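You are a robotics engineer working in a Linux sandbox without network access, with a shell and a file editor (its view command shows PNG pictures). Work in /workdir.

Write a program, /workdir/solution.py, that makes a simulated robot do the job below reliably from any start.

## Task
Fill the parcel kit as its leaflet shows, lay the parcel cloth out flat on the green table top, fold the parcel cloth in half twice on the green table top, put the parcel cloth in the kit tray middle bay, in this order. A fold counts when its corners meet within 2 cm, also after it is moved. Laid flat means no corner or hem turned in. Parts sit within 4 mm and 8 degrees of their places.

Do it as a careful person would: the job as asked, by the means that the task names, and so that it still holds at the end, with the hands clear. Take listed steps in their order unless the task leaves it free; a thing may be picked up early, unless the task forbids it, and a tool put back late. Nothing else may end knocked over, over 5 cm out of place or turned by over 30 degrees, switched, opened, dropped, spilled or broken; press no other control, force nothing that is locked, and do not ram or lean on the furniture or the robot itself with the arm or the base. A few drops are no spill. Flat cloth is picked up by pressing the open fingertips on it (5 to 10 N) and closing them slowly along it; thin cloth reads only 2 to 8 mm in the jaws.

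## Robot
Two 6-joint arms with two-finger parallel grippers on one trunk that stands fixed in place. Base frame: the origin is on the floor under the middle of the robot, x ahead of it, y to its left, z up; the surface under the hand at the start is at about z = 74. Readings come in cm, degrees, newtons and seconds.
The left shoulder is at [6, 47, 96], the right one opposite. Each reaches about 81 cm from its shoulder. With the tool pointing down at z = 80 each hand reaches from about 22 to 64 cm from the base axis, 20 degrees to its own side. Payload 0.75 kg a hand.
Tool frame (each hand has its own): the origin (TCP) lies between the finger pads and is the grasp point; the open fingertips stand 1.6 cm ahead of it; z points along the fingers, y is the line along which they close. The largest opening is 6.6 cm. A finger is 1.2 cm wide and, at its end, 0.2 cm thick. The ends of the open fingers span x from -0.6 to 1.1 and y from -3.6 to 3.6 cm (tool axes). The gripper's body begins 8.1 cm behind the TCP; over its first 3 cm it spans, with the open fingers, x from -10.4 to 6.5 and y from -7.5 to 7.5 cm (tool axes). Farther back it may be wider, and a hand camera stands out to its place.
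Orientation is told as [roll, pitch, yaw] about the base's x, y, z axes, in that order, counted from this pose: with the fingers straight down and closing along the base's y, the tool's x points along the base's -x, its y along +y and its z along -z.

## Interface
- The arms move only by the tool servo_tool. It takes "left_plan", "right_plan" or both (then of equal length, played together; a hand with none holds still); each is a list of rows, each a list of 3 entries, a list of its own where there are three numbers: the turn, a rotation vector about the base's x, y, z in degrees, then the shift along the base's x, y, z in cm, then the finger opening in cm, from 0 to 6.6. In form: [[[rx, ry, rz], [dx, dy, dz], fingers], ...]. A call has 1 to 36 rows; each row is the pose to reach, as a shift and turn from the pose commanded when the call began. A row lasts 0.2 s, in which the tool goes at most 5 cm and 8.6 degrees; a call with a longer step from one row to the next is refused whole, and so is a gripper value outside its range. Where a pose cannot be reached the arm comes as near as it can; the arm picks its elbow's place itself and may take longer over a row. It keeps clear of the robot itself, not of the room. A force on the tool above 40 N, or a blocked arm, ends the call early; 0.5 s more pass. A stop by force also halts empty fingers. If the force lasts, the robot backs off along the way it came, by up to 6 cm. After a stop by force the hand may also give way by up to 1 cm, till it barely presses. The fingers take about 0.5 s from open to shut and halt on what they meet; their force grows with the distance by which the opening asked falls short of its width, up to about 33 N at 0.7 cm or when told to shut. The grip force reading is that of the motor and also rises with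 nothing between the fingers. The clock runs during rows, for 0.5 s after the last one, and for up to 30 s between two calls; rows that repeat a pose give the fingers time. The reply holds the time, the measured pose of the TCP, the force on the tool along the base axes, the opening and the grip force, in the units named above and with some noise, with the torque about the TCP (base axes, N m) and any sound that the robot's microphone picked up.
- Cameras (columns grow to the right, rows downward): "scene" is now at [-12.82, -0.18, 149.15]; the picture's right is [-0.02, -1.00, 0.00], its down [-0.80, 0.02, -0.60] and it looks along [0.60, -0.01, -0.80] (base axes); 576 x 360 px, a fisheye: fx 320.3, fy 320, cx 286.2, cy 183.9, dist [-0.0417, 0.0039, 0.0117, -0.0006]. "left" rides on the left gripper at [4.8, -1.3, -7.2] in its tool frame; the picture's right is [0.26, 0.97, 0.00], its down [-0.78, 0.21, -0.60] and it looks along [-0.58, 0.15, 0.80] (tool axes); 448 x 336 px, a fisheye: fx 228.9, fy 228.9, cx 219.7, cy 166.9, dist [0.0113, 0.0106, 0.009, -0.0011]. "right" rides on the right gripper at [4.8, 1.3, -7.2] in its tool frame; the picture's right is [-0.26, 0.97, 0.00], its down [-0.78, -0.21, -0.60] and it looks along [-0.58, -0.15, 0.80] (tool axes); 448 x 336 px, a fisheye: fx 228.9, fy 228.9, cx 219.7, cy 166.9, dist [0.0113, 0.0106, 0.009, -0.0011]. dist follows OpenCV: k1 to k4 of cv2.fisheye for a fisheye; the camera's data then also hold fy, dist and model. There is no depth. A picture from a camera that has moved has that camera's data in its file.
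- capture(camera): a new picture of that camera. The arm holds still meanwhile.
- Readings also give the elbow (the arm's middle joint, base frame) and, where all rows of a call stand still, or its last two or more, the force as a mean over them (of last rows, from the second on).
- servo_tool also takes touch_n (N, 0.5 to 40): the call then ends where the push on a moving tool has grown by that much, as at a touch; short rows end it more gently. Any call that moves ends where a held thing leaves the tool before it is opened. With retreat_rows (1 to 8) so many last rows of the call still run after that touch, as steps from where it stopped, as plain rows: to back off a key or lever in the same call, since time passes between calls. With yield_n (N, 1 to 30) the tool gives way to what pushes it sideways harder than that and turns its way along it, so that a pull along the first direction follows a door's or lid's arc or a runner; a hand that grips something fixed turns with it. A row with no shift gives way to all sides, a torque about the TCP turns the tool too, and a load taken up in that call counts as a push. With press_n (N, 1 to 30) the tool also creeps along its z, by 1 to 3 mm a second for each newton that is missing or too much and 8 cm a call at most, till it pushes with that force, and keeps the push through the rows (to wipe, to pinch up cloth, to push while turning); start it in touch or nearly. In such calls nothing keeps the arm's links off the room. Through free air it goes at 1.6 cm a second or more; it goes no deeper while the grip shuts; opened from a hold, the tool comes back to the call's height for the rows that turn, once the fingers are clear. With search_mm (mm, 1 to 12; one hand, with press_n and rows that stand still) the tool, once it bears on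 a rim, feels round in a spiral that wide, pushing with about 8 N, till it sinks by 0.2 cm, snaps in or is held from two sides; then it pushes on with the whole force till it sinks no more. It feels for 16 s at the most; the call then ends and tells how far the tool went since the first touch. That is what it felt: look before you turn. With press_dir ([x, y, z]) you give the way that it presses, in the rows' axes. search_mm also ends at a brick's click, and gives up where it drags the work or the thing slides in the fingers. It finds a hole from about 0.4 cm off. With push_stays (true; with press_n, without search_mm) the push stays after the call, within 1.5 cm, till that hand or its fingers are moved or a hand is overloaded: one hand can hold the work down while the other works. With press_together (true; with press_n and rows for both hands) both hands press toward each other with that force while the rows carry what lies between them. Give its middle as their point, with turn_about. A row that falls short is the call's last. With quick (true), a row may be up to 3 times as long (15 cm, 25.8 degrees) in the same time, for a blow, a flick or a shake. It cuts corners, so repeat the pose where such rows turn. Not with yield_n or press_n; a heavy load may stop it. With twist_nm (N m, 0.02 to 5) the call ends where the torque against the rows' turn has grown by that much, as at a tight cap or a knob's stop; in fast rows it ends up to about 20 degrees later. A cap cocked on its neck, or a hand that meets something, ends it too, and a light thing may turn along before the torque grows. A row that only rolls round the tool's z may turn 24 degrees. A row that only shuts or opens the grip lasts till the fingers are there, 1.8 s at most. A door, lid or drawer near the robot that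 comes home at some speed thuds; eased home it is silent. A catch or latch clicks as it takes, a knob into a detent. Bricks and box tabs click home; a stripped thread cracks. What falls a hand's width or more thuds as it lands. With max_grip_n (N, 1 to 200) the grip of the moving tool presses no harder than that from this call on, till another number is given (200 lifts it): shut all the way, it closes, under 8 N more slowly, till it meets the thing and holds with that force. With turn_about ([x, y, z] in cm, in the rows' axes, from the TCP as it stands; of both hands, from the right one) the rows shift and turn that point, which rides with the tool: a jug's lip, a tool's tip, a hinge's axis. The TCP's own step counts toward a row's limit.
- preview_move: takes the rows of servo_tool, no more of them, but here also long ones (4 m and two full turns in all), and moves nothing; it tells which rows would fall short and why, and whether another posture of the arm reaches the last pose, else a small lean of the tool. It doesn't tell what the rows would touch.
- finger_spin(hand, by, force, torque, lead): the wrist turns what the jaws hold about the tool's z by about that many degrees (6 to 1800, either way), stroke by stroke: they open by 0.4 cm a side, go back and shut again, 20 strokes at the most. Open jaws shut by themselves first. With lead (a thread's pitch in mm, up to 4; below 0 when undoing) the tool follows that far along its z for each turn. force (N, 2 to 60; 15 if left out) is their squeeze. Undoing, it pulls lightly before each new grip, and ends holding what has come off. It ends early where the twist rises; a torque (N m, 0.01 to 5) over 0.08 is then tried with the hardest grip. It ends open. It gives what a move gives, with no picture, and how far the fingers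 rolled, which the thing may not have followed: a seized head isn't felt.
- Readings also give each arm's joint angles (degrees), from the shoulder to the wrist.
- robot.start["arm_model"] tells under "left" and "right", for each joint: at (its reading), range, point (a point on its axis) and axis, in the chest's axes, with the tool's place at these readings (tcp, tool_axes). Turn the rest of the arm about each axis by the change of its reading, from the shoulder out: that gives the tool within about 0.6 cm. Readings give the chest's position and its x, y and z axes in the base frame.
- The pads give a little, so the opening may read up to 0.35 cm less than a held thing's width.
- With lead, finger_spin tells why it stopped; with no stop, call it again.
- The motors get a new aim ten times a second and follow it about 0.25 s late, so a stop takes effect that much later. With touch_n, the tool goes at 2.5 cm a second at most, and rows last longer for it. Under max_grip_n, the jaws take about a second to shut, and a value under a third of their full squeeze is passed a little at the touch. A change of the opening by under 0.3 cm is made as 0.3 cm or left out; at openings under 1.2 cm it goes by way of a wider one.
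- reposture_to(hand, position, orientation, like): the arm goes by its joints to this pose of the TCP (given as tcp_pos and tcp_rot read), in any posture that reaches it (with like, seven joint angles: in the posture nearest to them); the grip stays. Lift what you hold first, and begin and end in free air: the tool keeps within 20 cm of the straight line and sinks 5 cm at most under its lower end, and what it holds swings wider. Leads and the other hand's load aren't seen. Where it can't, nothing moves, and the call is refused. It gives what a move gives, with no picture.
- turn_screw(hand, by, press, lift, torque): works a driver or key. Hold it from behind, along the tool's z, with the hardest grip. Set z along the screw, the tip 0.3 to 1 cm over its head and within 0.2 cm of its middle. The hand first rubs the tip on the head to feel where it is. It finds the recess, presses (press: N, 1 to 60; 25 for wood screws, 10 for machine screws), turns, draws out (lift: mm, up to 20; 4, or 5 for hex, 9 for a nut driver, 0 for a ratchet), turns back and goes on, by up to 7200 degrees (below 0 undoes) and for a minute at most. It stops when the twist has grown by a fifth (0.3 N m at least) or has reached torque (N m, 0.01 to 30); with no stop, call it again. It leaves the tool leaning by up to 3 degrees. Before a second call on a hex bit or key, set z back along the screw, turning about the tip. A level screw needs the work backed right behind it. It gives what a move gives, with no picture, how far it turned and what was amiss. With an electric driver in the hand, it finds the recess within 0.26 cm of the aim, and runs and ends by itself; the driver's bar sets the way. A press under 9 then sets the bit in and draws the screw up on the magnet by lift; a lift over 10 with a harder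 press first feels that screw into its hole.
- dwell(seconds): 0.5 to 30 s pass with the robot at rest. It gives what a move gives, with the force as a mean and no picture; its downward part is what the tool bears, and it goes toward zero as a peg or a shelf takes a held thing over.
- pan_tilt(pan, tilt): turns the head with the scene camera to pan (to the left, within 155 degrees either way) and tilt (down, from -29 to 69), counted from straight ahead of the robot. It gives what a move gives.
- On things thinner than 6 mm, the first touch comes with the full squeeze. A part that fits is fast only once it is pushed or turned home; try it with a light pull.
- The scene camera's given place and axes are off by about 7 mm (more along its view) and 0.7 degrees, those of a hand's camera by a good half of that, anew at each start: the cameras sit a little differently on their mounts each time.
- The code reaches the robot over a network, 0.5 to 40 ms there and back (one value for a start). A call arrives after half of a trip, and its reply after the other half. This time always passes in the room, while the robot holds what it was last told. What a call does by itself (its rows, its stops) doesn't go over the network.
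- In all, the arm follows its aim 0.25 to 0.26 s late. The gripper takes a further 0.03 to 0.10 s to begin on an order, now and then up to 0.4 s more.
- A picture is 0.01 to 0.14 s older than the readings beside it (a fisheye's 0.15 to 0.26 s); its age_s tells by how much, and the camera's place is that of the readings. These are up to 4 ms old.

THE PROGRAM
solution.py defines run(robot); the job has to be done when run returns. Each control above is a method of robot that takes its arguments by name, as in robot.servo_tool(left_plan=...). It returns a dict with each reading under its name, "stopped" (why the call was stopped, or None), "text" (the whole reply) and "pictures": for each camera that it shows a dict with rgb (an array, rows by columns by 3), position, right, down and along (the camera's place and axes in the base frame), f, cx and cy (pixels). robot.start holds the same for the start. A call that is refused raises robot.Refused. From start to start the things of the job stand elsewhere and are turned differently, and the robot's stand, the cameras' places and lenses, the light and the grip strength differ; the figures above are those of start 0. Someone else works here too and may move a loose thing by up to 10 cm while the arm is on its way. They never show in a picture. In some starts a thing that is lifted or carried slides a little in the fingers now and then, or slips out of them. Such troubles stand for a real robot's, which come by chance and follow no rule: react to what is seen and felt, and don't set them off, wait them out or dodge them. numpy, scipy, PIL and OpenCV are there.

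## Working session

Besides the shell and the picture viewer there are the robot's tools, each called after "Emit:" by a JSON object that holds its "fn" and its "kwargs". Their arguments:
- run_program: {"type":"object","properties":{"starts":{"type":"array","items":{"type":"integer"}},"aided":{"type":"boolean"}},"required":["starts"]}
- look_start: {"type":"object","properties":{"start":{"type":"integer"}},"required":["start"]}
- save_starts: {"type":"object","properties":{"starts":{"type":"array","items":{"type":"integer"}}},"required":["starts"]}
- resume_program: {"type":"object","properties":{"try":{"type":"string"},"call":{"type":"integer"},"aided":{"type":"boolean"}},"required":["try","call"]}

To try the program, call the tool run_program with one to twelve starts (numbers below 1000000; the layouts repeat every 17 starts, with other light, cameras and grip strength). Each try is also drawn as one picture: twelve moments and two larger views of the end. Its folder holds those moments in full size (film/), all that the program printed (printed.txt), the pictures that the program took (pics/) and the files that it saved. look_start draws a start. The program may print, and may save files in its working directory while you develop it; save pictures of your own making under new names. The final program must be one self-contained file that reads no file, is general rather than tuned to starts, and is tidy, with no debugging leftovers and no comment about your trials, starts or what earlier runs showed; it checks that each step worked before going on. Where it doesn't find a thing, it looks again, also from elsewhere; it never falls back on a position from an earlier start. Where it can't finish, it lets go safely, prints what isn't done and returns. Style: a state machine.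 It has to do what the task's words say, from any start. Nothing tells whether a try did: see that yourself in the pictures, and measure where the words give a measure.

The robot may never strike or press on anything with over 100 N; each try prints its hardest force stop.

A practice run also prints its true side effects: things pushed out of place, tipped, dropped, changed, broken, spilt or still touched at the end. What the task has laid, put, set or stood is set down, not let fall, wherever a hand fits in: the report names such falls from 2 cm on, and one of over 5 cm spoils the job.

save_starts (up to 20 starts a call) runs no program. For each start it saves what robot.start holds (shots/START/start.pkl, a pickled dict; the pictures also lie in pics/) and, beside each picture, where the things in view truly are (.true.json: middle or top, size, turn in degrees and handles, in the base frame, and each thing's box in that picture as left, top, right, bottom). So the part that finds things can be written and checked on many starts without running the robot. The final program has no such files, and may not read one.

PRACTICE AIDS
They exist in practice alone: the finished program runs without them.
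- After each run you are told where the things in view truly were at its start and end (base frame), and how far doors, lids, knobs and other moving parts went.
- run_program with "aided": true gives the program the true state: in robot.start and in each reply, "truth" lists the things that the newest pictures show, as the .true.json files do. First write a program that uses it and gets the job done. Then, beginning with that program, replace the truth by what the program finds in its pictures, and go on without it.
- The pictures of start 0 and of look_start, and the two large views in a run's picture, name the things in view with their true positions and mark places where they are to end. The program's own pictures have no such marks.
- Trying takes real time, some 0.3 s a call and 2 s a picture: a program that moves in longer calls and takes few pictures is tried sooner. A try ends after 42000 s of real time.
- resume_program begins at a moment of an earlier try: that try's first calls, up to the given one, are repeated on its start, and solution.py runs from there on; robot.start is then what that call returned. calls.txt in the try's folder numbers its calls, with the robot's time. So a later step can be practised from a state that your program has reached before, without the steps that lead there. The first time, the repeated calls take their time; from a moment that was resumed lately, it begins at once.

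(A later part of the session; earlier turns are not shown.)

```bash
cd /workdir && cat src/h_cloth.py
```

```text
# ---------------------------------------------------------------- laying out, folding and stowing the cloth

class Cloth:
    """Spreads the cloth by its corners, folds it twice, and lays it in the tray."""

    SIZES = ((LONG, SHORT), (SHORT, LONG / 2), (LONG / 2, SHORT / 2))
    DUTIES = ("the cloth is not laid flat", "its first fold is not made", "its second fold is not made",
              "it is not in the middle bay")

    def __init__(self, rig, finder):
        self.rig, self.finder = rig, finder
        self.hands = Hands(rig, finder.cloth)
        self.outline = self.expected = None
        self.lengthwise = self.tail = self.stack = None
        self.rounds = self.folds = self.misses = self.stage = 0

    @property
    def board(self):
        """Where the leaflet begins, behind the place for the cloth."""
        return apply(self.finder.leaflet.T, [[0, -LEAFLET.WIDTH / 2, 0], [0, 8, 0]])[:, 0].min()

    @property
    def wall(self):
        """Where the tray begins, to the right of the place for the cloth."""
        return apply(self.finder.tray.T, TRAY.pieces()[0])[:, 1].max()

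    # ------------------------------------------------------------ looking

    def picture(self, arm=None):
        view = self.rig.picture(arm)
        for thing in (self.finder.leaflet, self.finder.tray):
            for piece in thing.shape.pieces():
                view.hide(apply(thing.T, piece), 2)
        dbg.view(self, view)  # DBG
        return view

    def seen(self, *views):
        return Outline(views, self.finder.front)

    def look(self):
        """Looks at the cloth from both sides, and again wherever its border was hidden."""
        rig, finder = self.rig, self.finder
        points, self.expected = self.expected, None
        for arm in rig.arms:
            arm.grip = OPEN
        if points is None:
            rig.park(*rig.arms)
            finder.overview()
            points = self.seen(self.picture()).rim[::10]
        middle, views = points.mean(0), []
        wanted = {arm: points[np.sign(arm.shoulder[1]) * (points - middle)[:, 1] > -3] for arm in rig.arms}
        for distance in (36, 30, 38):
            goals = {arm: rig.viewpoint(arm, on_table((own.min(0) + own.max(0)) / 2), distance,
                                        pitches=(-15, -30, -45, 0), points=on_table(own)) for arm, own in wanted.items()}
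            goals = {arm: T for arm, T in goals.items() if T is not None}
            crowded = len(goals) == 2 and apart(*(arm.balls(T, OPEN) for arm, T in goals.items())) < 4
            for group in [{arm: T} for arm, T in goals.items()] if crowded else [goals]:
                rig.go_all(({rig.other(arm): rig.other(arm).park for arm in group} if crowded else {}) | group)
                views += [self.picture(arm) for arm in group]
            scene = self.picture()
            self.outline = self.seen(scene, *views)
            hidden = self.outline.rim[~self.outline.sure]
            if len(hidden) < 12:
                break
            hidden = hidden[norm(hidden - hidden[len(hidden) // 2]) < 15]
            wanted = {min(rig.arms, key=lambda arm: norm(arm.shoulder[:2] - hidden.mean(0))): hidden}
        finder.cloth.shape, finder.cloth.T = Heap(self.outline.chart, self.outline.mask), np.eye(4)
        dbg.outline(self, [scene] + views)  # DBG

    def approach(self, grabs, poses):
        """Brings the hands over their pinches, makes sure that the cloth still lies as it did, and gives what they see."""
        self.hands.hover(grabs, poses)
        now = self.seen(*map(self.picture, grabs))
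        inner = cv2.erode(np.uint8(self.outline.mask), np.ones((7, 7))) > 0
        gone = (inner & (now.seen > 0) & (now.values < 0.2)).sum() * Outline.STEP ** 2
        log('gone', gone)  # DBG
        if gone > 15:
            raise Retry("the cloth has been moved")
        return now

    def left_behind(self, corner, along, across):
        """Whether a layer still lies at a corner that has been lifted."""
        view = self.picture()
        points = corner + mesh(np.linspace(0.5, 3.3, 8), np.linspace(0.5, 6, 12)) @ (along, across)
        share = (sample(view.covered(), view.pixel(points)) * view.sees(points)).mean()
        log('behind', share, view.sees(points).mean()); dbg.shots(self, 'peek'); share = dbg.behind(corner, self.folds, share)  # DBG
        return share > 0.15

    def inspect(self):
        """Tells the step that the cloth is ready for."""
        self.look()
        margins = ((1.2, 2.4), (2.2, 3.5), (2.8, 3.5))[self.folds]
        fault = self.outline.fault(self.SIZES[self.folds], *margins, self.folds == 0)
        if fault and self.folds and dbg.V.get('go on'): log('FAULT', fault); fault = None  # DBG
        if fault:
            print(f"the cloth is not {'folded well' if self.folds else 'flat'} yet: {fault}")
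            self.folds = self.misses = 0
        self.stage = 0 if fault else self.folds + 1
        return "spread" if fault else "fold" if self.folds < 2 else "stow"

    # ------------------------------------------------------------ spreading

    def pairs(self):
        """Pairs of corners, the most promising first."""
        found = []
        for a, b in itertools.combinations(self.outline.corners()[:7], 2):
            line = b.point - a.point
            value = (0.12 + a.score) * (0.12 + b.score)
            if max(abs(wrap(a.inward - heading(line))), abs(wrap(b.inward - heading(-line)))) < 25:
                value *= 0.35
            elif self.outline.hem(a.point, b.point) > 0.85 and norm(line) > 22:
                value *= 5 if norm(line) > 36 else 2.5
            if self.lengthwise is not None and abs(wrap(heading(line) - self.lengthwise, 180)) < 20:
                value *= 3
            if self.tail is not None:
                value *= 1.25 ** sum((c.point - self.outline.middle) @ self.tail > 4 for c in (a, b))
            if norm(line) > 17:
                found.append((value, a, b))
        return sorted(found, key=lambda entry: -entry[0])

    @staticmethod
    def corner_grab(corner):
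        return Grab(corner.point + 2.3 * turn(2, corner.inward)[:, 0], corner.inward + 90, 4.2,
                    slack=30 if corner.score > 0.2 else 45)

    def lift_plan(self, corners):
        """The grabs that bring two corners up side by side, and to which side the cloth will trail from them."""
        left, right = self.rig.arms
        grabs = {arm: self.corner_grab(corner) for arm, corner in corners.items()}
        line, middle = grabs[left].point - grabs[right].point, (grabs[left].point + grabs[right].point) / 2
        body = sum(c.score * turn(2, c.inward)[:, 0] for c in corners.values()) + 0.02 * (self.outline.middle - middle)
        sense, swivel = np.sign(np.cross(body, line)[2]), wrap(90 - heading(line))
        shares = np.array([0, 0.33, 0.66, 1])
        centres = middle + shares[:, None] * (on_table((36, 6)) - middle) + (7 + 25 * shares[:, None]) * Z
        for arm, side in ((left, 1), (right, -1)):
            spin = np.clip(wrap(90 - 90 * sense - 45 * side * sense - corners[arm].inward - swivel), -50, 50)
            grabs[arm].stops = [*(centres + side * 0.46 * turn(2, shares * swivel) @ line),
                                on_table((35 - 12 * sense, 9 + 18 * side), 1)]
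            grabs[arm].spins = np.r_[shares, 1] * (swivel + spin)
        return grabs, sense

    def choose(self):
        """The best pair of corners that the hands can take: grabs, plan and side; None if there is none."""
        left, right = self.rig.arms
        pairs, ease, options = self.pairs(), {}, []
        for value, a, b in pairs:
            for corners in ({left: a, right: b}, {left: b, right: a}):
                for key in corners.items():
                    if key not in ease:
                        ease[key] = self.hands.ease(key[0], self.corner_grab(key[1]))
                if unit(corners[left].point - corners[right].point)[1] > -0.45 and value > 0.18 * pairs[0][0]:
                    options.append((sum(ease[key] for key in corners.items()) / 4 - np.log(value), corners))
        for cost, corners in sorted(options, key=lambda entry: entry[0])[:4]:
            if np.isfinite(cost):
                grabs, sense = self.lift_plan(corners)
                effort, plan = self.hands.plan(grabs)
                log('pair', cost, effort, sense, [(a.name, c.point[:2], c.inward, c.score) for a, c in corners.items()])  # DBG
                if plan:
                    return grabs, plan, sense
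        return None

    def hang(self, tips):
        """How far the cloth hangs down from the hand on whose side it is shorter."""
        view, lengths = self.picture(), []
        for tip, other in (tips, tips[::-1]):
            drops = np.arange(45, 15, -0.5)
            points = tip + np.arange(0, 5)[:, None, None] * unit(other - tip) - drops[:, None] * Z
            covered = (sample(view.covered(), view.pixel(points)) * view.sees(points)).mean(0) > 0.3
            lengths.append(drops[covered.argmax()] if covered.any() else SHORT - 2.3)
        log('hang', lengths)  # DBG
        return np.clip(min(lengths), 22, LONG - 1)

    def spread(self):
        """Lifts two corners, stretches the cloth between them and lays it down trailing."""
        hands = self.hands
        self.rounds += 1
        choice = self.choose()
        if not choice or self.rounds % 6 == 0:
            return "fetch"
        grabs, plan, sense = choice
        self.approach(grabs, plan[0])
        hands.take(grabs, plan[0])
        self.finder.cloth.T = None
        hands.carry(plan[1:-1], 2.5)
        self.lay_out(hands.stretch(plan[-2]), sense)
        return "inspect"

    def lay_out(self, span, sense):
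        """Lays down the cloth that hangs between the hands, trailing from them along x with this sense."""
        rig, hands, front = self.rig, self.hands, self.finder.front
        sides = dict(zip(rig.arms, (Y, -Y)))
        long_side = 32.5 < span < 40
        length = SHORT - 3 if span < 40 else 23.0
        if span <= 32.5:
            hands.carry(hands.onward({arm: [on_table((35, 4), 44) + span / 2 * side] for arm, side in sides.items()}), 2.5)
            length = self.hang([apply(arm.tcp, PAD) for arm in rig.arms])
        depth = min(length + 3, SHORT)
        near = np.clip(self.board - SHORT - 4.4, front + 1.3, max(22, front + 1.3)) + (SHORT - depth) / 2
        drag = 3.0 if sense > 0 else np.clip(near - 18.8, 1, 3)
        for back, aside in itertools.product((0, 1.5, 3.5), (0, -2.5, 3)):
            middle = on_table((near + depth / 2, max(9.3 if span > 32.5 else 6, self.wall + 8 + span / 2) + aside))
            end = middle - sense * (depth / 2 - 3 - back) * X
            way = trailing(end, sense * X, length, drag, length + 3 - depth)
            draws = {arm: 1.5 * (sense * X - side) for arm, side in sides.items()}
            landings = {arm: Grab(end + span / 2 * side - draws[arm], upright_yaw(arm.tcp) + 90, 4.6, draws[arm], 30)
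                        for arm, side in sides.items()}
            plan = hands.onward({arm: way + span / 2 * side for arm, side in sides.items()}, landings)
            if plan:
                break
        log('lay', span, sense, near, length, back, aside, plan and list(plan[-1].values()))  # DBG
        hands.lay(landings, plan)
        self.tail = sense * X
        self.lengthwise = 90 if long_side else 0 if length > 35 and span > 22 else None
        self.expect(middle, X * depth, Y * max(span + 6, 34))

    def expect(self, middle, one, other):
        """Notes a rectangle as the place where the cloth should now be."""
        shares = mesh(*[np.linspace(-0.54, 0.54, 7)] * 2)
        points = (middle + shares[np.abs(shares).max(1) > 0.5] @ (one, other))[:, :2]
        self.expected = np.maximum(points, (self.finder.front + 0.8, -np.inf))

    def fetch(self):
        """Brings the cloth within reach of both hands, or shakes it up, by taking it with one."""
        rig, hands, options = self.rig, self.hands, []
        middle, shake = self.outline.middle, self.rounds % 6 == 0
        for corner, arm in itertools.product(self.outline.corners()[:7], rig.arms):
            grab = self.corner_grab(corner)
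            lead = unit(on_table((36, 3)) - middle)
            end = on_table((36, 3), 1) + 9 * lead
            grab.stops = [grab.point + 6 * Z, *([on_table((33, 3 - 8 * arm.sign), 44)] * shake), end + 6 * Z, end]
            grab.spins = np.zeros(len(grab.stops))
            options.append((hands.ease(arm, grab) / 3 - 3 * unit(corner.point - middle) @ lead - corner.score, arm, grab))
        for _, arm, grab in sorted(options, key=lambda entry: entry[0])[:6]:
            plan = hands.plan({arm: grab})[1]
            if plan:
                log('fetch', arm.name, grab.point, grab.stops[-1])  # DBG
                self.approach({arm: grab}, plan[0])
                hands.take({arm: grab}, plan[0])
                self.finder.cloth.T = self.lengthwise = self.tail = None
                hands.carry(plan[1:], 2.5)
                hands.release([arm])
                return "inspect"
        raise Retry("no hand reaches the cloth")

    def put_down(self):
        """After a mishap: lowers what the hands still hold onto the middle of the table, and frees them."""
        rig, hands = self.rig, self.hands
        arms, self.expected = hands.holding, None
        for arm in rig.arms:
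            if arm not in arms:
                rig.fingers({arm: max(arm.width, 3.0)})
                rig.rise(arm)
        if len(arms) == 1:
            rig.park(rig.other(arms[0]))
        tips = np.array([apply(arm.tcp, PAD) for arm in arms])
        if arms and (tips[:, 2].max() > TABLE + 4 or tips[:, 1].max() < self.wall):
            middle, height = tips.mean(0), tips[:, 2].max() - TABLE
            offsets = (tips - middle) * (1, 1, 0)
            offsets *= 15 / max(15, norm(offsets[0]))
            lifts = [on_table(middle, 36), on_table((38, 2), 36)] * int(middle[1] < self.wall + 5)
            for x, y in ((29, 6), (33, 9), (27, 0), (36, 3)):
                way = np.array((lifts or [on_table((42, y), min(height, 36))])
                               + [on_table((x + 7, y), min(height, 36) / 2 + 1), on_table((x, y), 1)])
                plan = hands.onward({arm: way + offset for arm, offset in zip(arms, offsets)})
                if plan:
                    hands.carry(plan)
                    break
            self.lengthwise = self.tail = None
        if arms:
            hands.release(arms)

    # ------------------------------------------------------------ folding

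    def ends(self, corners, angles):
        """The pinches at the two corners of an end; the first corner and angle are the left hand's."""
        opening, margin = ((4.6, 0.8), (5.5 + 0.5 * min(self.misses, 2), 1.1))[self.folds]
        across = unit(corners[0] - corners[1])
        return {arm: nip(corner, np.cross(across, Z), inward, opening, angle, (margin, margin + 0.8 * (1 - angle / 45)))
                for arm, corner, inward, angle in zip(self.rig.arms, corners, (-across, across), angles)}

    def tail_ways(self, tail, angles):
        """For each hand, stops that let the cloth's tail down, drag its corners to tail, and lay half of it out."""
        length, ways = self.SIZES[self.folds][0], {}
        touch = max(-4.5, self.finder.front + 0.9 - tail[0, 0])
        for corner, (arm, grab) in zip(tail, self.ends(tail, angles).items()):
            hang = length - (grab.shut - corner) @ X
            stops = [(touch, hang + 5), (touch, hang + 0.7), (0.22 * hang + 5.8, 0.78 * hang),
                     (length / 2 + 1.5, hang - length / 2 + 0.5)]
            ways[arm] = on_table((corner[0], grab.shut[1])) + np.array(stops) @ (X, Z)
        return ways

    def fold_grabs(self, corners, angles, tail):
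        """The grabs that lift these corners, swivel them side by side, lay the tail down and land on it."""
        grabs, landings, ways = self.ends(corners, angles), self.ends(tail, angles), self.tail_ways(tail, angles)
        across = unit(corners[0] - corners[1])
        peek = corners.mean(0) + 4 * np.cross(across, Z) + 7 * Z
        shares, swivel = np.array([0, 0.33, 0.66, 1]), wrap(90 - heading(across))
        for arm, grab in grabs.items():
            top = np.r_[28, tail[:, 1].mean(), ways[arm][0, 2]]
            lifts = peek + shares[:, None] * (top - peek) + turn(2, shares * swivel) @ (grab.shut - corners.mean(0))
            grab.stops, grab.spins = np.vstack([lifts, ways[arm]]), swivel * np.r_[shares, 1, 1, 1, 1]
            grab.landing = landings[arm]
        return grabs

    def fold_ways(self):
        """Ways to fold, each with what speaks against it: the corners to lift, their pinches' angles, the tail's place."""
        quad, width = self.outline.quad(), self.SIZES[self.folds][1]
        sides = np.roll(quad, -1, 0) - quad
        for k in range(4):
            tip = self.outline.tip(quad[k], unit(sides[k]), -unit(sides[k - 1]), 5, 1.8)
            quad[k] = quad[k] if tip is None else tip
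        x = max((np.clip(self.board - 24, 24.3, 25), 27.5)[self.folds], self.finder.front + 3.7)
        angles, places = (((45, 22, 0), (5, 8, 2)), ((25, 12, 0), (-1.5, 1, -4)))[self.folds]
        angles = dbg.V.get('angles', (angles, angles))[self.folds]  # DBG
        for k in range(int(norm(sides[0]) > norm(sides[1])), 4, 2):
            corners = quad[[k, k - 3]]
            able = [[(rank, angle) for rank, angle in enumerate(angles)
                     if self.hands.pinches(arm, self.ends(corners, (angle, angle))[arm])] for arm in self.rig.arms]
            for choice in itertools.product(*able, enumerate(places)) if unit(sides[k])[1] < 0.55 else ():
                ranks, (left, right, y) = zip(*choice)
                yield np.dot(ranks, (2, 2, 1.5)), corners, (left, right), on_table([(x, y + width / 2), (x, y - width / 2)])

    def tail_corners(self, guesses, reach):
        """The corners of the tail as the head sees them near these guesses; None unless both lie flat."""
        now, corners = self.seen(self.picture()), []
        for guess, side in zip(guesses, (Y, -Y)):
            rim = on_table(now.rim[norm(now.rim - guess[:2]) < reach])
            point = rim[(rim @ (side - X)).argmax()] if len(rim) else guess
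            tip = now.tip(point, X, -side, 5.5, 1.2)
            log('tail', point[:2], tip)  # DBG
            if tip is not None and norm(tip - point) < 1.0:
                corners.append(tip)
        dbg.status('tail')  # DBG
        return np.array(corners) if len(corners) == 2 else None

    def lay_tail(self, tail, angles):
        """Lays the tail of the hanging cloth down until it lies well; gives its corners."""
        hands, width = self.hands, self.SIZES[self.folds][1]
        for attempt in range(4):
            place = tail + 0.7 * attempt * X
            plan = hands.onward(self.tail_ways(place, angles))
            hands.carry(plan and plan[:1])
            self.rig.call("dwell", seconds=0.8)
            hands.carry(plan[1:], 1.6)
            corners = self.tail_corners(place, 7)
            if corners is not None and abs(norm(corners[0] - corners[1]) - width) < 1.5 + 0.5 * attempt:
                return corners
        raise Retry("the tail of the cloth does not lie down flat")

    def fold(self):
        """Lifts one end by its corners, lays the other end down first, and brings the corners onto its corners."""
        rig, hands, best = self.rig, self.hands, (np.inf,)
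        for drawback, *way in sorted(self.fold_ways(), key=lambda way: way[0]):
            if best[0] > drawback + 7:
                grabs = self.fold_grabs(*way)
                cost, plan = hands.plan(grabs)
                log('fold way', way[0][:, :2].round(1).tolist(), way[1], way[2].mean(0)[:2], cost)  # DBG
                best = min(best, (cost + drawback, plan, grabs, *way), key=lambda entry: entry[0])
        if len(best) == 1:
            print("the hands do not reach an end of the cloth")
            self.folds = 0
            return "spread"
        _, plan, grabs, corners, angles, tail = best
        log('fold plan', angles, [list(p.values()) for p in (plan[0], plan[-1])])  # DBG
        across = unit(corners[0] - corners[1])
        along, inwards = np.cross(across, Z), (-across, across)
        now, poses = self.approach(grabs, plan[0]), dict(plan[0])
        for k, arm in enumerate(rig.arms):
            tip = now.tip(corners[k], along, inwards[k], 4, 1.2)
            log('hover tip', corners[k][:2], tip)  # DBG
            if tip is not None:
                poses[arm], corners[k] = shifted(poses[arm], tip - corners[k]), tip
        dbg.status('before fold')  # DBG
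        hands.take(grabs, poses, (0.12, 0.27)[self.folds], 9 + self.folds + min(self.misses, 2))
        dbg.shots(self, 'taken')  # DBG
        hands.carry(plan[1:2])
        k = (corners @ self.stack).argmax() if self.folds else 0
        if self.folds and self.left_behind(corners[k], along, inwards[k]):
            return self.put_back(grabs, poses)
        self.finder.cloth.T = None
        hands.carry(plan[2:5], 2.2)
        self.close(grabs, self.lay_tail(tail, angles), angles)
        self.stack = (Y, -Y)[k] * self.folds - X
        self.folds, self.misses = self.folds + 1, 0
        return "inspect"

    def close(self, grabs, corners, angles):
        """Rolls the upper half over, and lets its corners go on these corners of the tail."""
        hands, (length, width) = self.hands, self.SIZES[self.folds]
        shares = np.array([[0.72], [0.48]])
        ends = {arm: grab.shut + Z for arm, grab in self.ends(corners, angles).items()}
        hands.carry(hands.onward({arm: end + (apply(arm.tcp, PAD) - end) * (shares - 0.1 * np.sin(np.pi * shares) * X)
                                  for arm, end in ends.items()}), 1.6)
        again = self.tail_corners(corners, 3)
        corners = corners if again is None else again
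        landings = self.ends(corners, angles)
        plan = hands.onward({arm: [grab.shut + 1.5 * X + 4 * Z] for arm, grab in landings.items()}, landings)
        log('close', corners[:, :2].round(2).tolist(), plan and list(plan[-1].values()))  # DBG
        for arm, landing in landings.items():
            landing.opening = grabs[arm].opening
        hands.lay(landings, plan)
        dbg.shots(self, 'folded')  # DBG
        self.expect(corners.mean(0) + length / 4 * X, length / 2 * X, width * Y)

    def put_back(self, grabs, poses):
        """Undoes pinches that have left a layer behind."""
        print("a layer of the cloth was left behind")
        self.hands.lay(grabs, [poses])
        self.expected, self.misses = self.outline.rim[::10], self.misses + 1
        return "inspect"

    # ------------------------------------------------------------ stowing

    def stow(self):
        """Takes the packet next to its four corners, which keeps them together, and trails it into the middle bay."""
        rig, hands, finder, arm = self.rig, self.hands, self.finder, self.rig.right
        quad = self.outline.quad()
        finder.follow(finder.tray, rig.picture())
        k = (quad @ self.stack).argmax()
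        corner, middle = quad[k], quad.mean(0)
        across, along = unit(np.array(sorted((quad[k - 1] - corner, quad[k - 3] - corner), key=norm)))
        pinches = ((0, (1.4, 4.5)), (45, (1.3, 1.3)), (90, (2.6, 1.4)))
        pinches = dbg.V.get('stow', pinches)  # DBG
        options = []
        for number, sense in itertools.product(range(len(pinches)), (1, -1)):
            grab = nip(corner, along, across, OPEN, *pinches[(self.misses + number) % len(pinches)])
            swivel = wrap(heading(sense * finder.tray.T[:, 0]) - heading(along))
            R, away = turn(2, swivel), unit(middle - grab.shut)
            hang = ((quad - grab.shut) @ away).max()
            place = apply(finder.tray.T, (TRAY.FLOOR + 0.2) * Z) + R @ (grab.point - middle)
            grab.landing = Grab(place, grab.closing + swivel, OPEN, R @ grab.draw)
            way = trailing(grab.landing.shut, R @ away, hang, -1.5)
            up = grab.shut + 0.4 * hang * away
            high = [on_table(point, hang + 14) for point in (up, (up + way[0]) / 2, way[0])]
            grab.stops = np.array([grab.shut + 5 * away + 9 * Z, on_table(up, hang + 5), *high, *way])
            grab.spins = swivel * np.r_[0, 0, 0.2, 0.6, np.ones(len(way) + 1)]
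            cost, plan = hands.plan({arm: grab})
            log('stow way', number, sense, cost)  # DBG
            options.append((cost + 6 * number + abs(swivel) / 180, plan, {arm: grab}))
        _, plan, grabs = min(options, key=lambda entry: entry[0])
        if not plan:
            raise Retry("the right hand cannot take the packet to the tray")
        log('stow', corner, grabs[arm].point, grabs[arm].closing, [plan[0][arm], plan[-1][arm]])  # DBG
        self.approach(grabs, plan[0])
        hands.take(grabs, plan[0], 0.3, 11)
        dbg.shots(self, 'taken')  # DBG
        hands.carry(plan[1:2])
        if self.left_behind(corner, along, across):
            return self.put_back(grabs, plan[0])
        finder.cloth.T = None
        hands.carry(plan[2:7])
        dbg.shots(self, 'hanging')  # DBG
        hands.lay({arm: grabs[arm].landing}, plan[7:])
        return "check"

    def check(self):
        """Looks whether the packet lies in the middle bay, inside its walls."""
        rig, tray = self.rig, self.finder.tray
        floor = apply(tray.T, mesh(np.linspace(-7, 7, 15), np.linspace(-5, 5, 11), [TRAY.FLOOR + 1]))
        walls = apply(tray.T, TRAY.lines[np.abs(TRAY.lines[:, 1]) < 10, :3])
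        goal = rig.viewpoint(rig.right, pos(tray.T), 28, pitches=(-30, -15, -45, 0), points=walls)
        if goal is not None:
            rig.go(rig.right, goal)
        view = rig.picture(rig.right)
        filled, covered = ((sample(view.share("cloth", "white", "tinted"), view.pixel(points)) > 0.5)[view.sees(points)]
                           for points in (floor, walls))
        log('check', filled.sum(), len(filled), covered.sum(), len(covered)); dbg.view(self, view, 'check'); dbg.status('stowed')  # DBG
        if filled.sum() < 0.4 * len(filled) + 1:
            raise Retry("the packet is not in the middle bay")
        self.stage = len(self.DUTIES)
        return "finish"
```

```bash
cd /workdir && cat src/e_outline.py src/z_job.py
```

```text
# ---------------------------------------------------------------- seeing the cloth

LONG, SHORT = 41.5, 29.1


class Corner:
    """A tip of the cloth's outline, the heading into the cloth there, and how like a free corner it is."""

    def __init__(self, point, inward, score):
        self.point, self.inward, self.score = on_table(point), inward, score


class Outline:
    """What some views show of the cloth on the table."""

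    STEP = 0.2

    def __init__(self, views, front):
        chart = self.chart = Chart((front + 0.3, -48), (front + 58, 40), self.STEP)
        total, weights = 0, 1e-6
        for view in views:
            values, seen = chart.draw(view, view.covered(), TABLE + 0.15)
            weight = seen * (view.lens[0] / norm(on_table(chart.xy) - view.eye)) ** 2 * (4 - 3 * values)
            total, weights = total + weight * values, weights + weight
        self.values, self.seen = np.float32(total / weights), np.uint8(weights > 1e-3)
        self.mask = largest(cv2.morphologyEx(np.uint8(self.values > 0.5), cv2.MORPH_OPEN, np.ones((3, 3))), 3)
        self.area = self.mask.sum() * self.STEP ** 2
        if self.area < 25:
            raise Retry("the cloth is not in view")
        cells = cv2.findContours(np.uint8(self.mask), cv2.RETR_EXTERNAL, cv2.CHAIN_APPROX_NONE)[0][0][:, 0, ::-1]
        rim = chart.place(np.vstack([cells, cells[:1]]))
        arcs = np.r_[0, np.cumsum(norm(np.diff(rim, axis=0)))]
        rim = np.stack([np.interp(np.arange(0, arcs[-1], self.STEP), arcs, column) for column in rim.T], -1)
        self.rim = sum(np.roll(rim, k, 0) for k in (-1, 0, 1)) / 3
        self.sure = self.at(cv2.erode(self.seen, np.ones((5, 5)), borderValue=0), self.rim) > 0
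        self.middle = on_table(chart.xy[self.mask].mean(0))

    def at(self, image, points):
        return sample(image, self.chart.cell(points)[..., ::-1])

    def corners(self):
        """The tips of the outline, the likeliest corners first."""
        rim, count = self.rim, len(self.rim)
        sides, bows, straights, gaps = [], [], [], []
        for sense in (1, -1):
            arcs = rim[(np.arange(count)[:, None] + sense * np.arange(4, 50)) % count]
            side = unit(arcs[:, 12:17].mean(1) - arcs[:, :3].mean(1))
            across = side[:, ::-1] * (1, -1)
            offsets = np.abs(((arcs - arcs[:, :3].mean(1)[:, None]) * across[:, None]).sum(-1))
            sides.append(side)
            bows.append(offsets[:, :18].max(1))
            straights.append(np.cumprod(offsets < 0.3 + 0.015 * np.arange(46), 1).mean(1))
            gaps.append(((rim - arcs[:, :3].mean(1)) * across).sum(-1))
        angles = np.degrees(np.arccos(np.clip((sides[0] * sides[1]).sum(-1), -1, 1)))
        inward = unit(sides[0] + sides[1])
        scores = (np.exp(-0.5 * ((angles - 88) / 16) ** 2) / (1 + (np.hypot(*bows) / 0.45) ** 2)
                  / (1 + (np.hypot(*gaps) / 0.35) ** 2) * (0.3 + 0.7 * np.sqrt(straights[0] * straights[1])))
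        scores = np.maximum(scores * (0.12 + 0.88 * self.sure), 0.04 * (1 - angles / 160))
        scores *= self.at(np.uint8(self.mask), rim + 1.5 * inward) > 0
        corners = []
        while scores.max() > 0.005:
            k = scores.argmax()
            corners.append(Corner(rim[k] - 0.15 * inward[k], heading(inward[k]), scores[k]))
            scores[norm(rim - rim[k]) < 3] = 0
        return corners

    def border(self, a, b, shares, reach):
        """How far the border lies to the right of the line from a to b, at these shares of it; nan where unseen."""
        steps = np.linspace(-reach, reach, 81)
        points = (a + shares[:, None] * (b - a))[:, None] + steps[:, None] * np.cross(unit(b - a), Z)
        values = self.at(self.values, points)
        inside = np.minimum.accumulate(np.maximum.accumulate(values[:, ::-1], 1)[:, ::-1], 1)
        known = (self.at(self.seen, points) > 0).all(1) & (inside[:, 0] > 0.9) & (inside[:, -1] < 0.1)
        return np.where(known, reach * (2 * inside.mean(1) - 1), np.nan)

    def tip(self, corner, one, other, span, reach):
        """Where the two edges meet that leave about this corner in these directions; None if they are not seen."""
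        shares = np.linspace(0.1, 1, 28)
        for reach in (reach, 0.7):
            moves = []
            for along, inward in ((one, other), (other, one)):
                ends = (corner, corner + span * along)
                line = (*ends, shares) if np.cross(along, inward)[2] > 0 else (*ends[::-1], 1 - shares)
                moves.append(straight(shares, self.border(*line, reach))[0] * inward)
            corner = corner - sum(moves)
            if np.isnan(corner).any():
                return None
        return corner

    def hem(self, a, b):
        """The share of the straight way from a to b that runs along the rim."""
        return (norm(np.linspace(a, b, 25)[:, None, :2] - self.rim).min(1) < 1.2).mean()

    def quad(self):
        """The corners, anticlockwise, at which the outline's four straight sides meet."""
        corners = on_table(cv2.boxPoints(cv2.minAreaRect(np.float32(self.rim))))
        corners = corners[np.argsort(heading(corners - corners.mean(0)))]
        shares = np.linspace(0.12, 0.88, 30)
        for reach in (2.0, 0.8):
            lines = []
            for a, b in zip(corners, np.roll(corners, -1, 0)):
                ends = straight(shares, self.border(a, b, shares, reach))
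                a, b = np.array([a, b]) + np.nan_to_num(ends)[:, None] * np.cross(unit(b - a), Z)
                lines.append(np.cross([*a[:2], 1], [*b[:2], 1]))
            meets = np.cross(np.roll(lines, 1, 0), lines)
            corners = on_table(meets[:, :2] / meets[:, 2:])
        return corners

    def fault(self, size, over, under, flat):
        """What keeps the outline from being a rectangle of this size, within these margins; None if nothing."""
        quad = self.quad()
        sides = norm(np.roll(quad, -1, 0) - quad)
        misses = sides - np.tile(size if sides[0] > sides[1] else size[::-1], 2)
        polygon = np.float32(quad[:, :2])
        depths = np.array([cv2.pointPolygonTest(polygon, point, True) for point in self.rim[self.sure].tolist()])
        clear = norm(self.rim[self.sure][:, None] - polygon).min(1) > 4
        sharp = [corner.point for corner in self.corners() if corner.score > 0.06]
        tips = [min((norm(point - corner) for point in sharp), default=np.inf) for corner in quad]
        log('shape', sides, 'area', self.area / np.prod(size), cv2.contourArea(polygon) / np.prod(size), 'depths', depths.min(), depths[clear].max(), 'tips', tips, 'sure', self.sure.mean())  # DBG
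        if misses.max() > over or misses.min() < -under:
            return f"it measures {sides[::2].mean():.1f} by {sides[1::2].mean():.1f} cm"
        if max(-depths.min(), depths[clear].max()) > (1.6 if flat else 2.5):
            return "a side is not straight"
        if flat and max(tips) > 1.8:
            return "a corner is turned in"
        if flat and cv2.contourArea(polygon) < 0.945 * np.prod(size):
            return "it is wrinkled"
        return None


def straight(shares, values):
    """The values at shares 0 and 1 of a straight line through the known values, outliers left aside."""
    known = np.isfinite(values)
    if known.sum() < 4:
        return np.full(2, np.nan)
    factors, values = np.stack([1 - shares, shares], -1)[known], values[known]
    ends = np.full(2, np.median(values))
    for scale in (0.6, 0.3, 0.2, 0.2):
        weights = 1 / (1 + ((values - factors @ ends) / scale) ** 2)
        ends = np.linalg.solve(factors.T * weights @ factors + 0.02 * np.array([[1, -1], [-1, 1]]), factors.T @ (weights * values))
    return ends

# ---------------------------------------------------------------- the job

class Job:
    """The state machine. Each state gives the name of the next one."""

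    PATIENCE = 14

    def __init__(self, robot):
        self.rig = Rig(robot)
        self.finder = Finder(self.rig)
        self.kit = Kit(self.rig, self.finder)
        self.cloth = Cloth(self.rig, self.finder)
        self.calibrated = False
        self.views = []

    @property
    def carrier(self):
        return next((arm for arm in self.rig.arms[::-1] if arm.load), None)

    @property
    def progress(self):
        return sum(slot.thing is not None for slot in self.kit.slots) + self.cloth.stage

    def wake(self):
        rig = self.rig
        rig.call("pan_tilt", pan=-3, tilt=52)
        rig.must({arm: arm.line(arm.tcp, pose(pos(arm.tcp) * (0, 1, 0) + (28, 0, 106), DOWN)) for arm in rig.arms})
        rig.park(*rig.arms)
        return "calibrate"

    def calibrate(self):
        self.finder.overview()
        snap('scene', self.finder.scene)  # DBG
        self.views = self.finder.calibrate()
        self.calibrated = True
        return "survey"

    def survey(self):
        self.finder.look_around(self.views)
        for t in self.finder.parts: log(t.shape.name, t.T, dbg.truth(t) if t.T is not None else '')  # DBG
        self.views = []
        return "take"

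    def take(self):
        return self.kit.take() if self.kit.slot else "inspect"

    def pass_on(self):
        self.kit.pass_block()
        return "seat"

    def set_down(self):
        self.kit.set_down(self.carrier)
        return "take"

    def seat(self):
        self.kit.seat()
        return "take"

    def inspect(self):
        return self.cloth.inspect()

    def spread(self):
        return self.cloth.spread()

    def fetch(self):
        return self.cloth.fetch()

    def fold(self):
        return self.cloth.fold()

    def stow(self):
        return self.cloth.stow()

    def check(self):
        return self.cloth.check()

    def regain(self):
        """Lays down whatever of the cloth the hands still hold."""
        self.cloth.put_down()
        return "inspect"

    def recover(self):
        """Frees the hands, looks at everything anew, and goes back to the step that is due."""
        rig, finder, kit = self.rig, self.finder, self.kit
        for arm in rig.arms[::-1]:
            if arm.load and not holds(arm, arm.load.shape):
                if rig.other(arm).load is None:
                    arm.load.T = arm.tcp @ arm.held
                    finder.lose(arm.load)
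                arm.load = None
        if rig.left.load and rig.right.load:
            kit.let_go(rig.left, OPEN, 8)
        for arm in rig.arms:
            if not arm.load and arm.grip < 1:
                rig.fingers({arm: OPEN})
            rig.rise(arm)
        if not self.calibrated:
            rig.park(*rig.arms)
            return "calibrate"
        if not self.carrier:
            kit.check_slot()
        rig.park(*rig.arms)
        tray = finder.tray.T
        finder.refresh(finder.overview())
        snap('recover', finder.scene)  # DBG
        if not self.carrier:
            finder.look_around([finder.scene], (False, True), finder.trace)
            return "take"
        moved = norm(pos(finder.tray.T) - pos(tray)) > 1
        return "seat" if moved and self.carrier is rig.right and self.carrier.load.standing else "set down"

    def give_up(self):
        """Puts down what the hands hold, and tells what is left to do."""
        left = [f"the {slot.shape.name} is not in its place" for slot in self.kit.slots if not slot.thing]
        print("Not done:", "; ".join(left + list(Cloth.DUTIES[self.cloth.stage:])))
        for arm in self.rig.arms[::-1]:
            if arm.load:
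                self.kit.abandon(arm)
        if not self.kit.slot:
            self.cloth.put_down()
        return "finish"

    def finish(self):
        for arm in self.rig.arms:
            self.rig.rise(arm)
        self.rig.park(*self.rig.arms)
        return "done"

    STATES = {"wake": wake, "calibrate": calibrate, "survey": survey, "take": take, "pass on": pass_on,
              "set down": set_down, "seat": seat, "recover": recover, "inspect": inspect, "spread": spread,
              "fetch": fetch, "fold": fold, "stow": stow, "check": check, "regain": regain,
              "give up": give_up, "finish": finish}

    def run(self, state="wake"):
        best, idle = self.progress, 0
        while state != "done":
            dbg.mark(self, state, globals())  # DBG
            try:
                state = self.STATES[state](self)
            except Retry as problem:
                print(f"{state}: {problem}")
                log('RETRY', problem)  # DBG
                state = {"give up": "finish", "finish": "done"}.get(state, "recover" if self.kit.slot else "regain")
            best, idle = max(best, self.progress), 0 if self.progress > best else idle + 1
            if idle == self.PATIENCE and state not in ("finish", "done"):
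                state = "give up"


def run(robot):
    if (again := dbg.resumed(robot, globals())): return again[0].run(again[1])  # DBG
    Job(robot).run()
```

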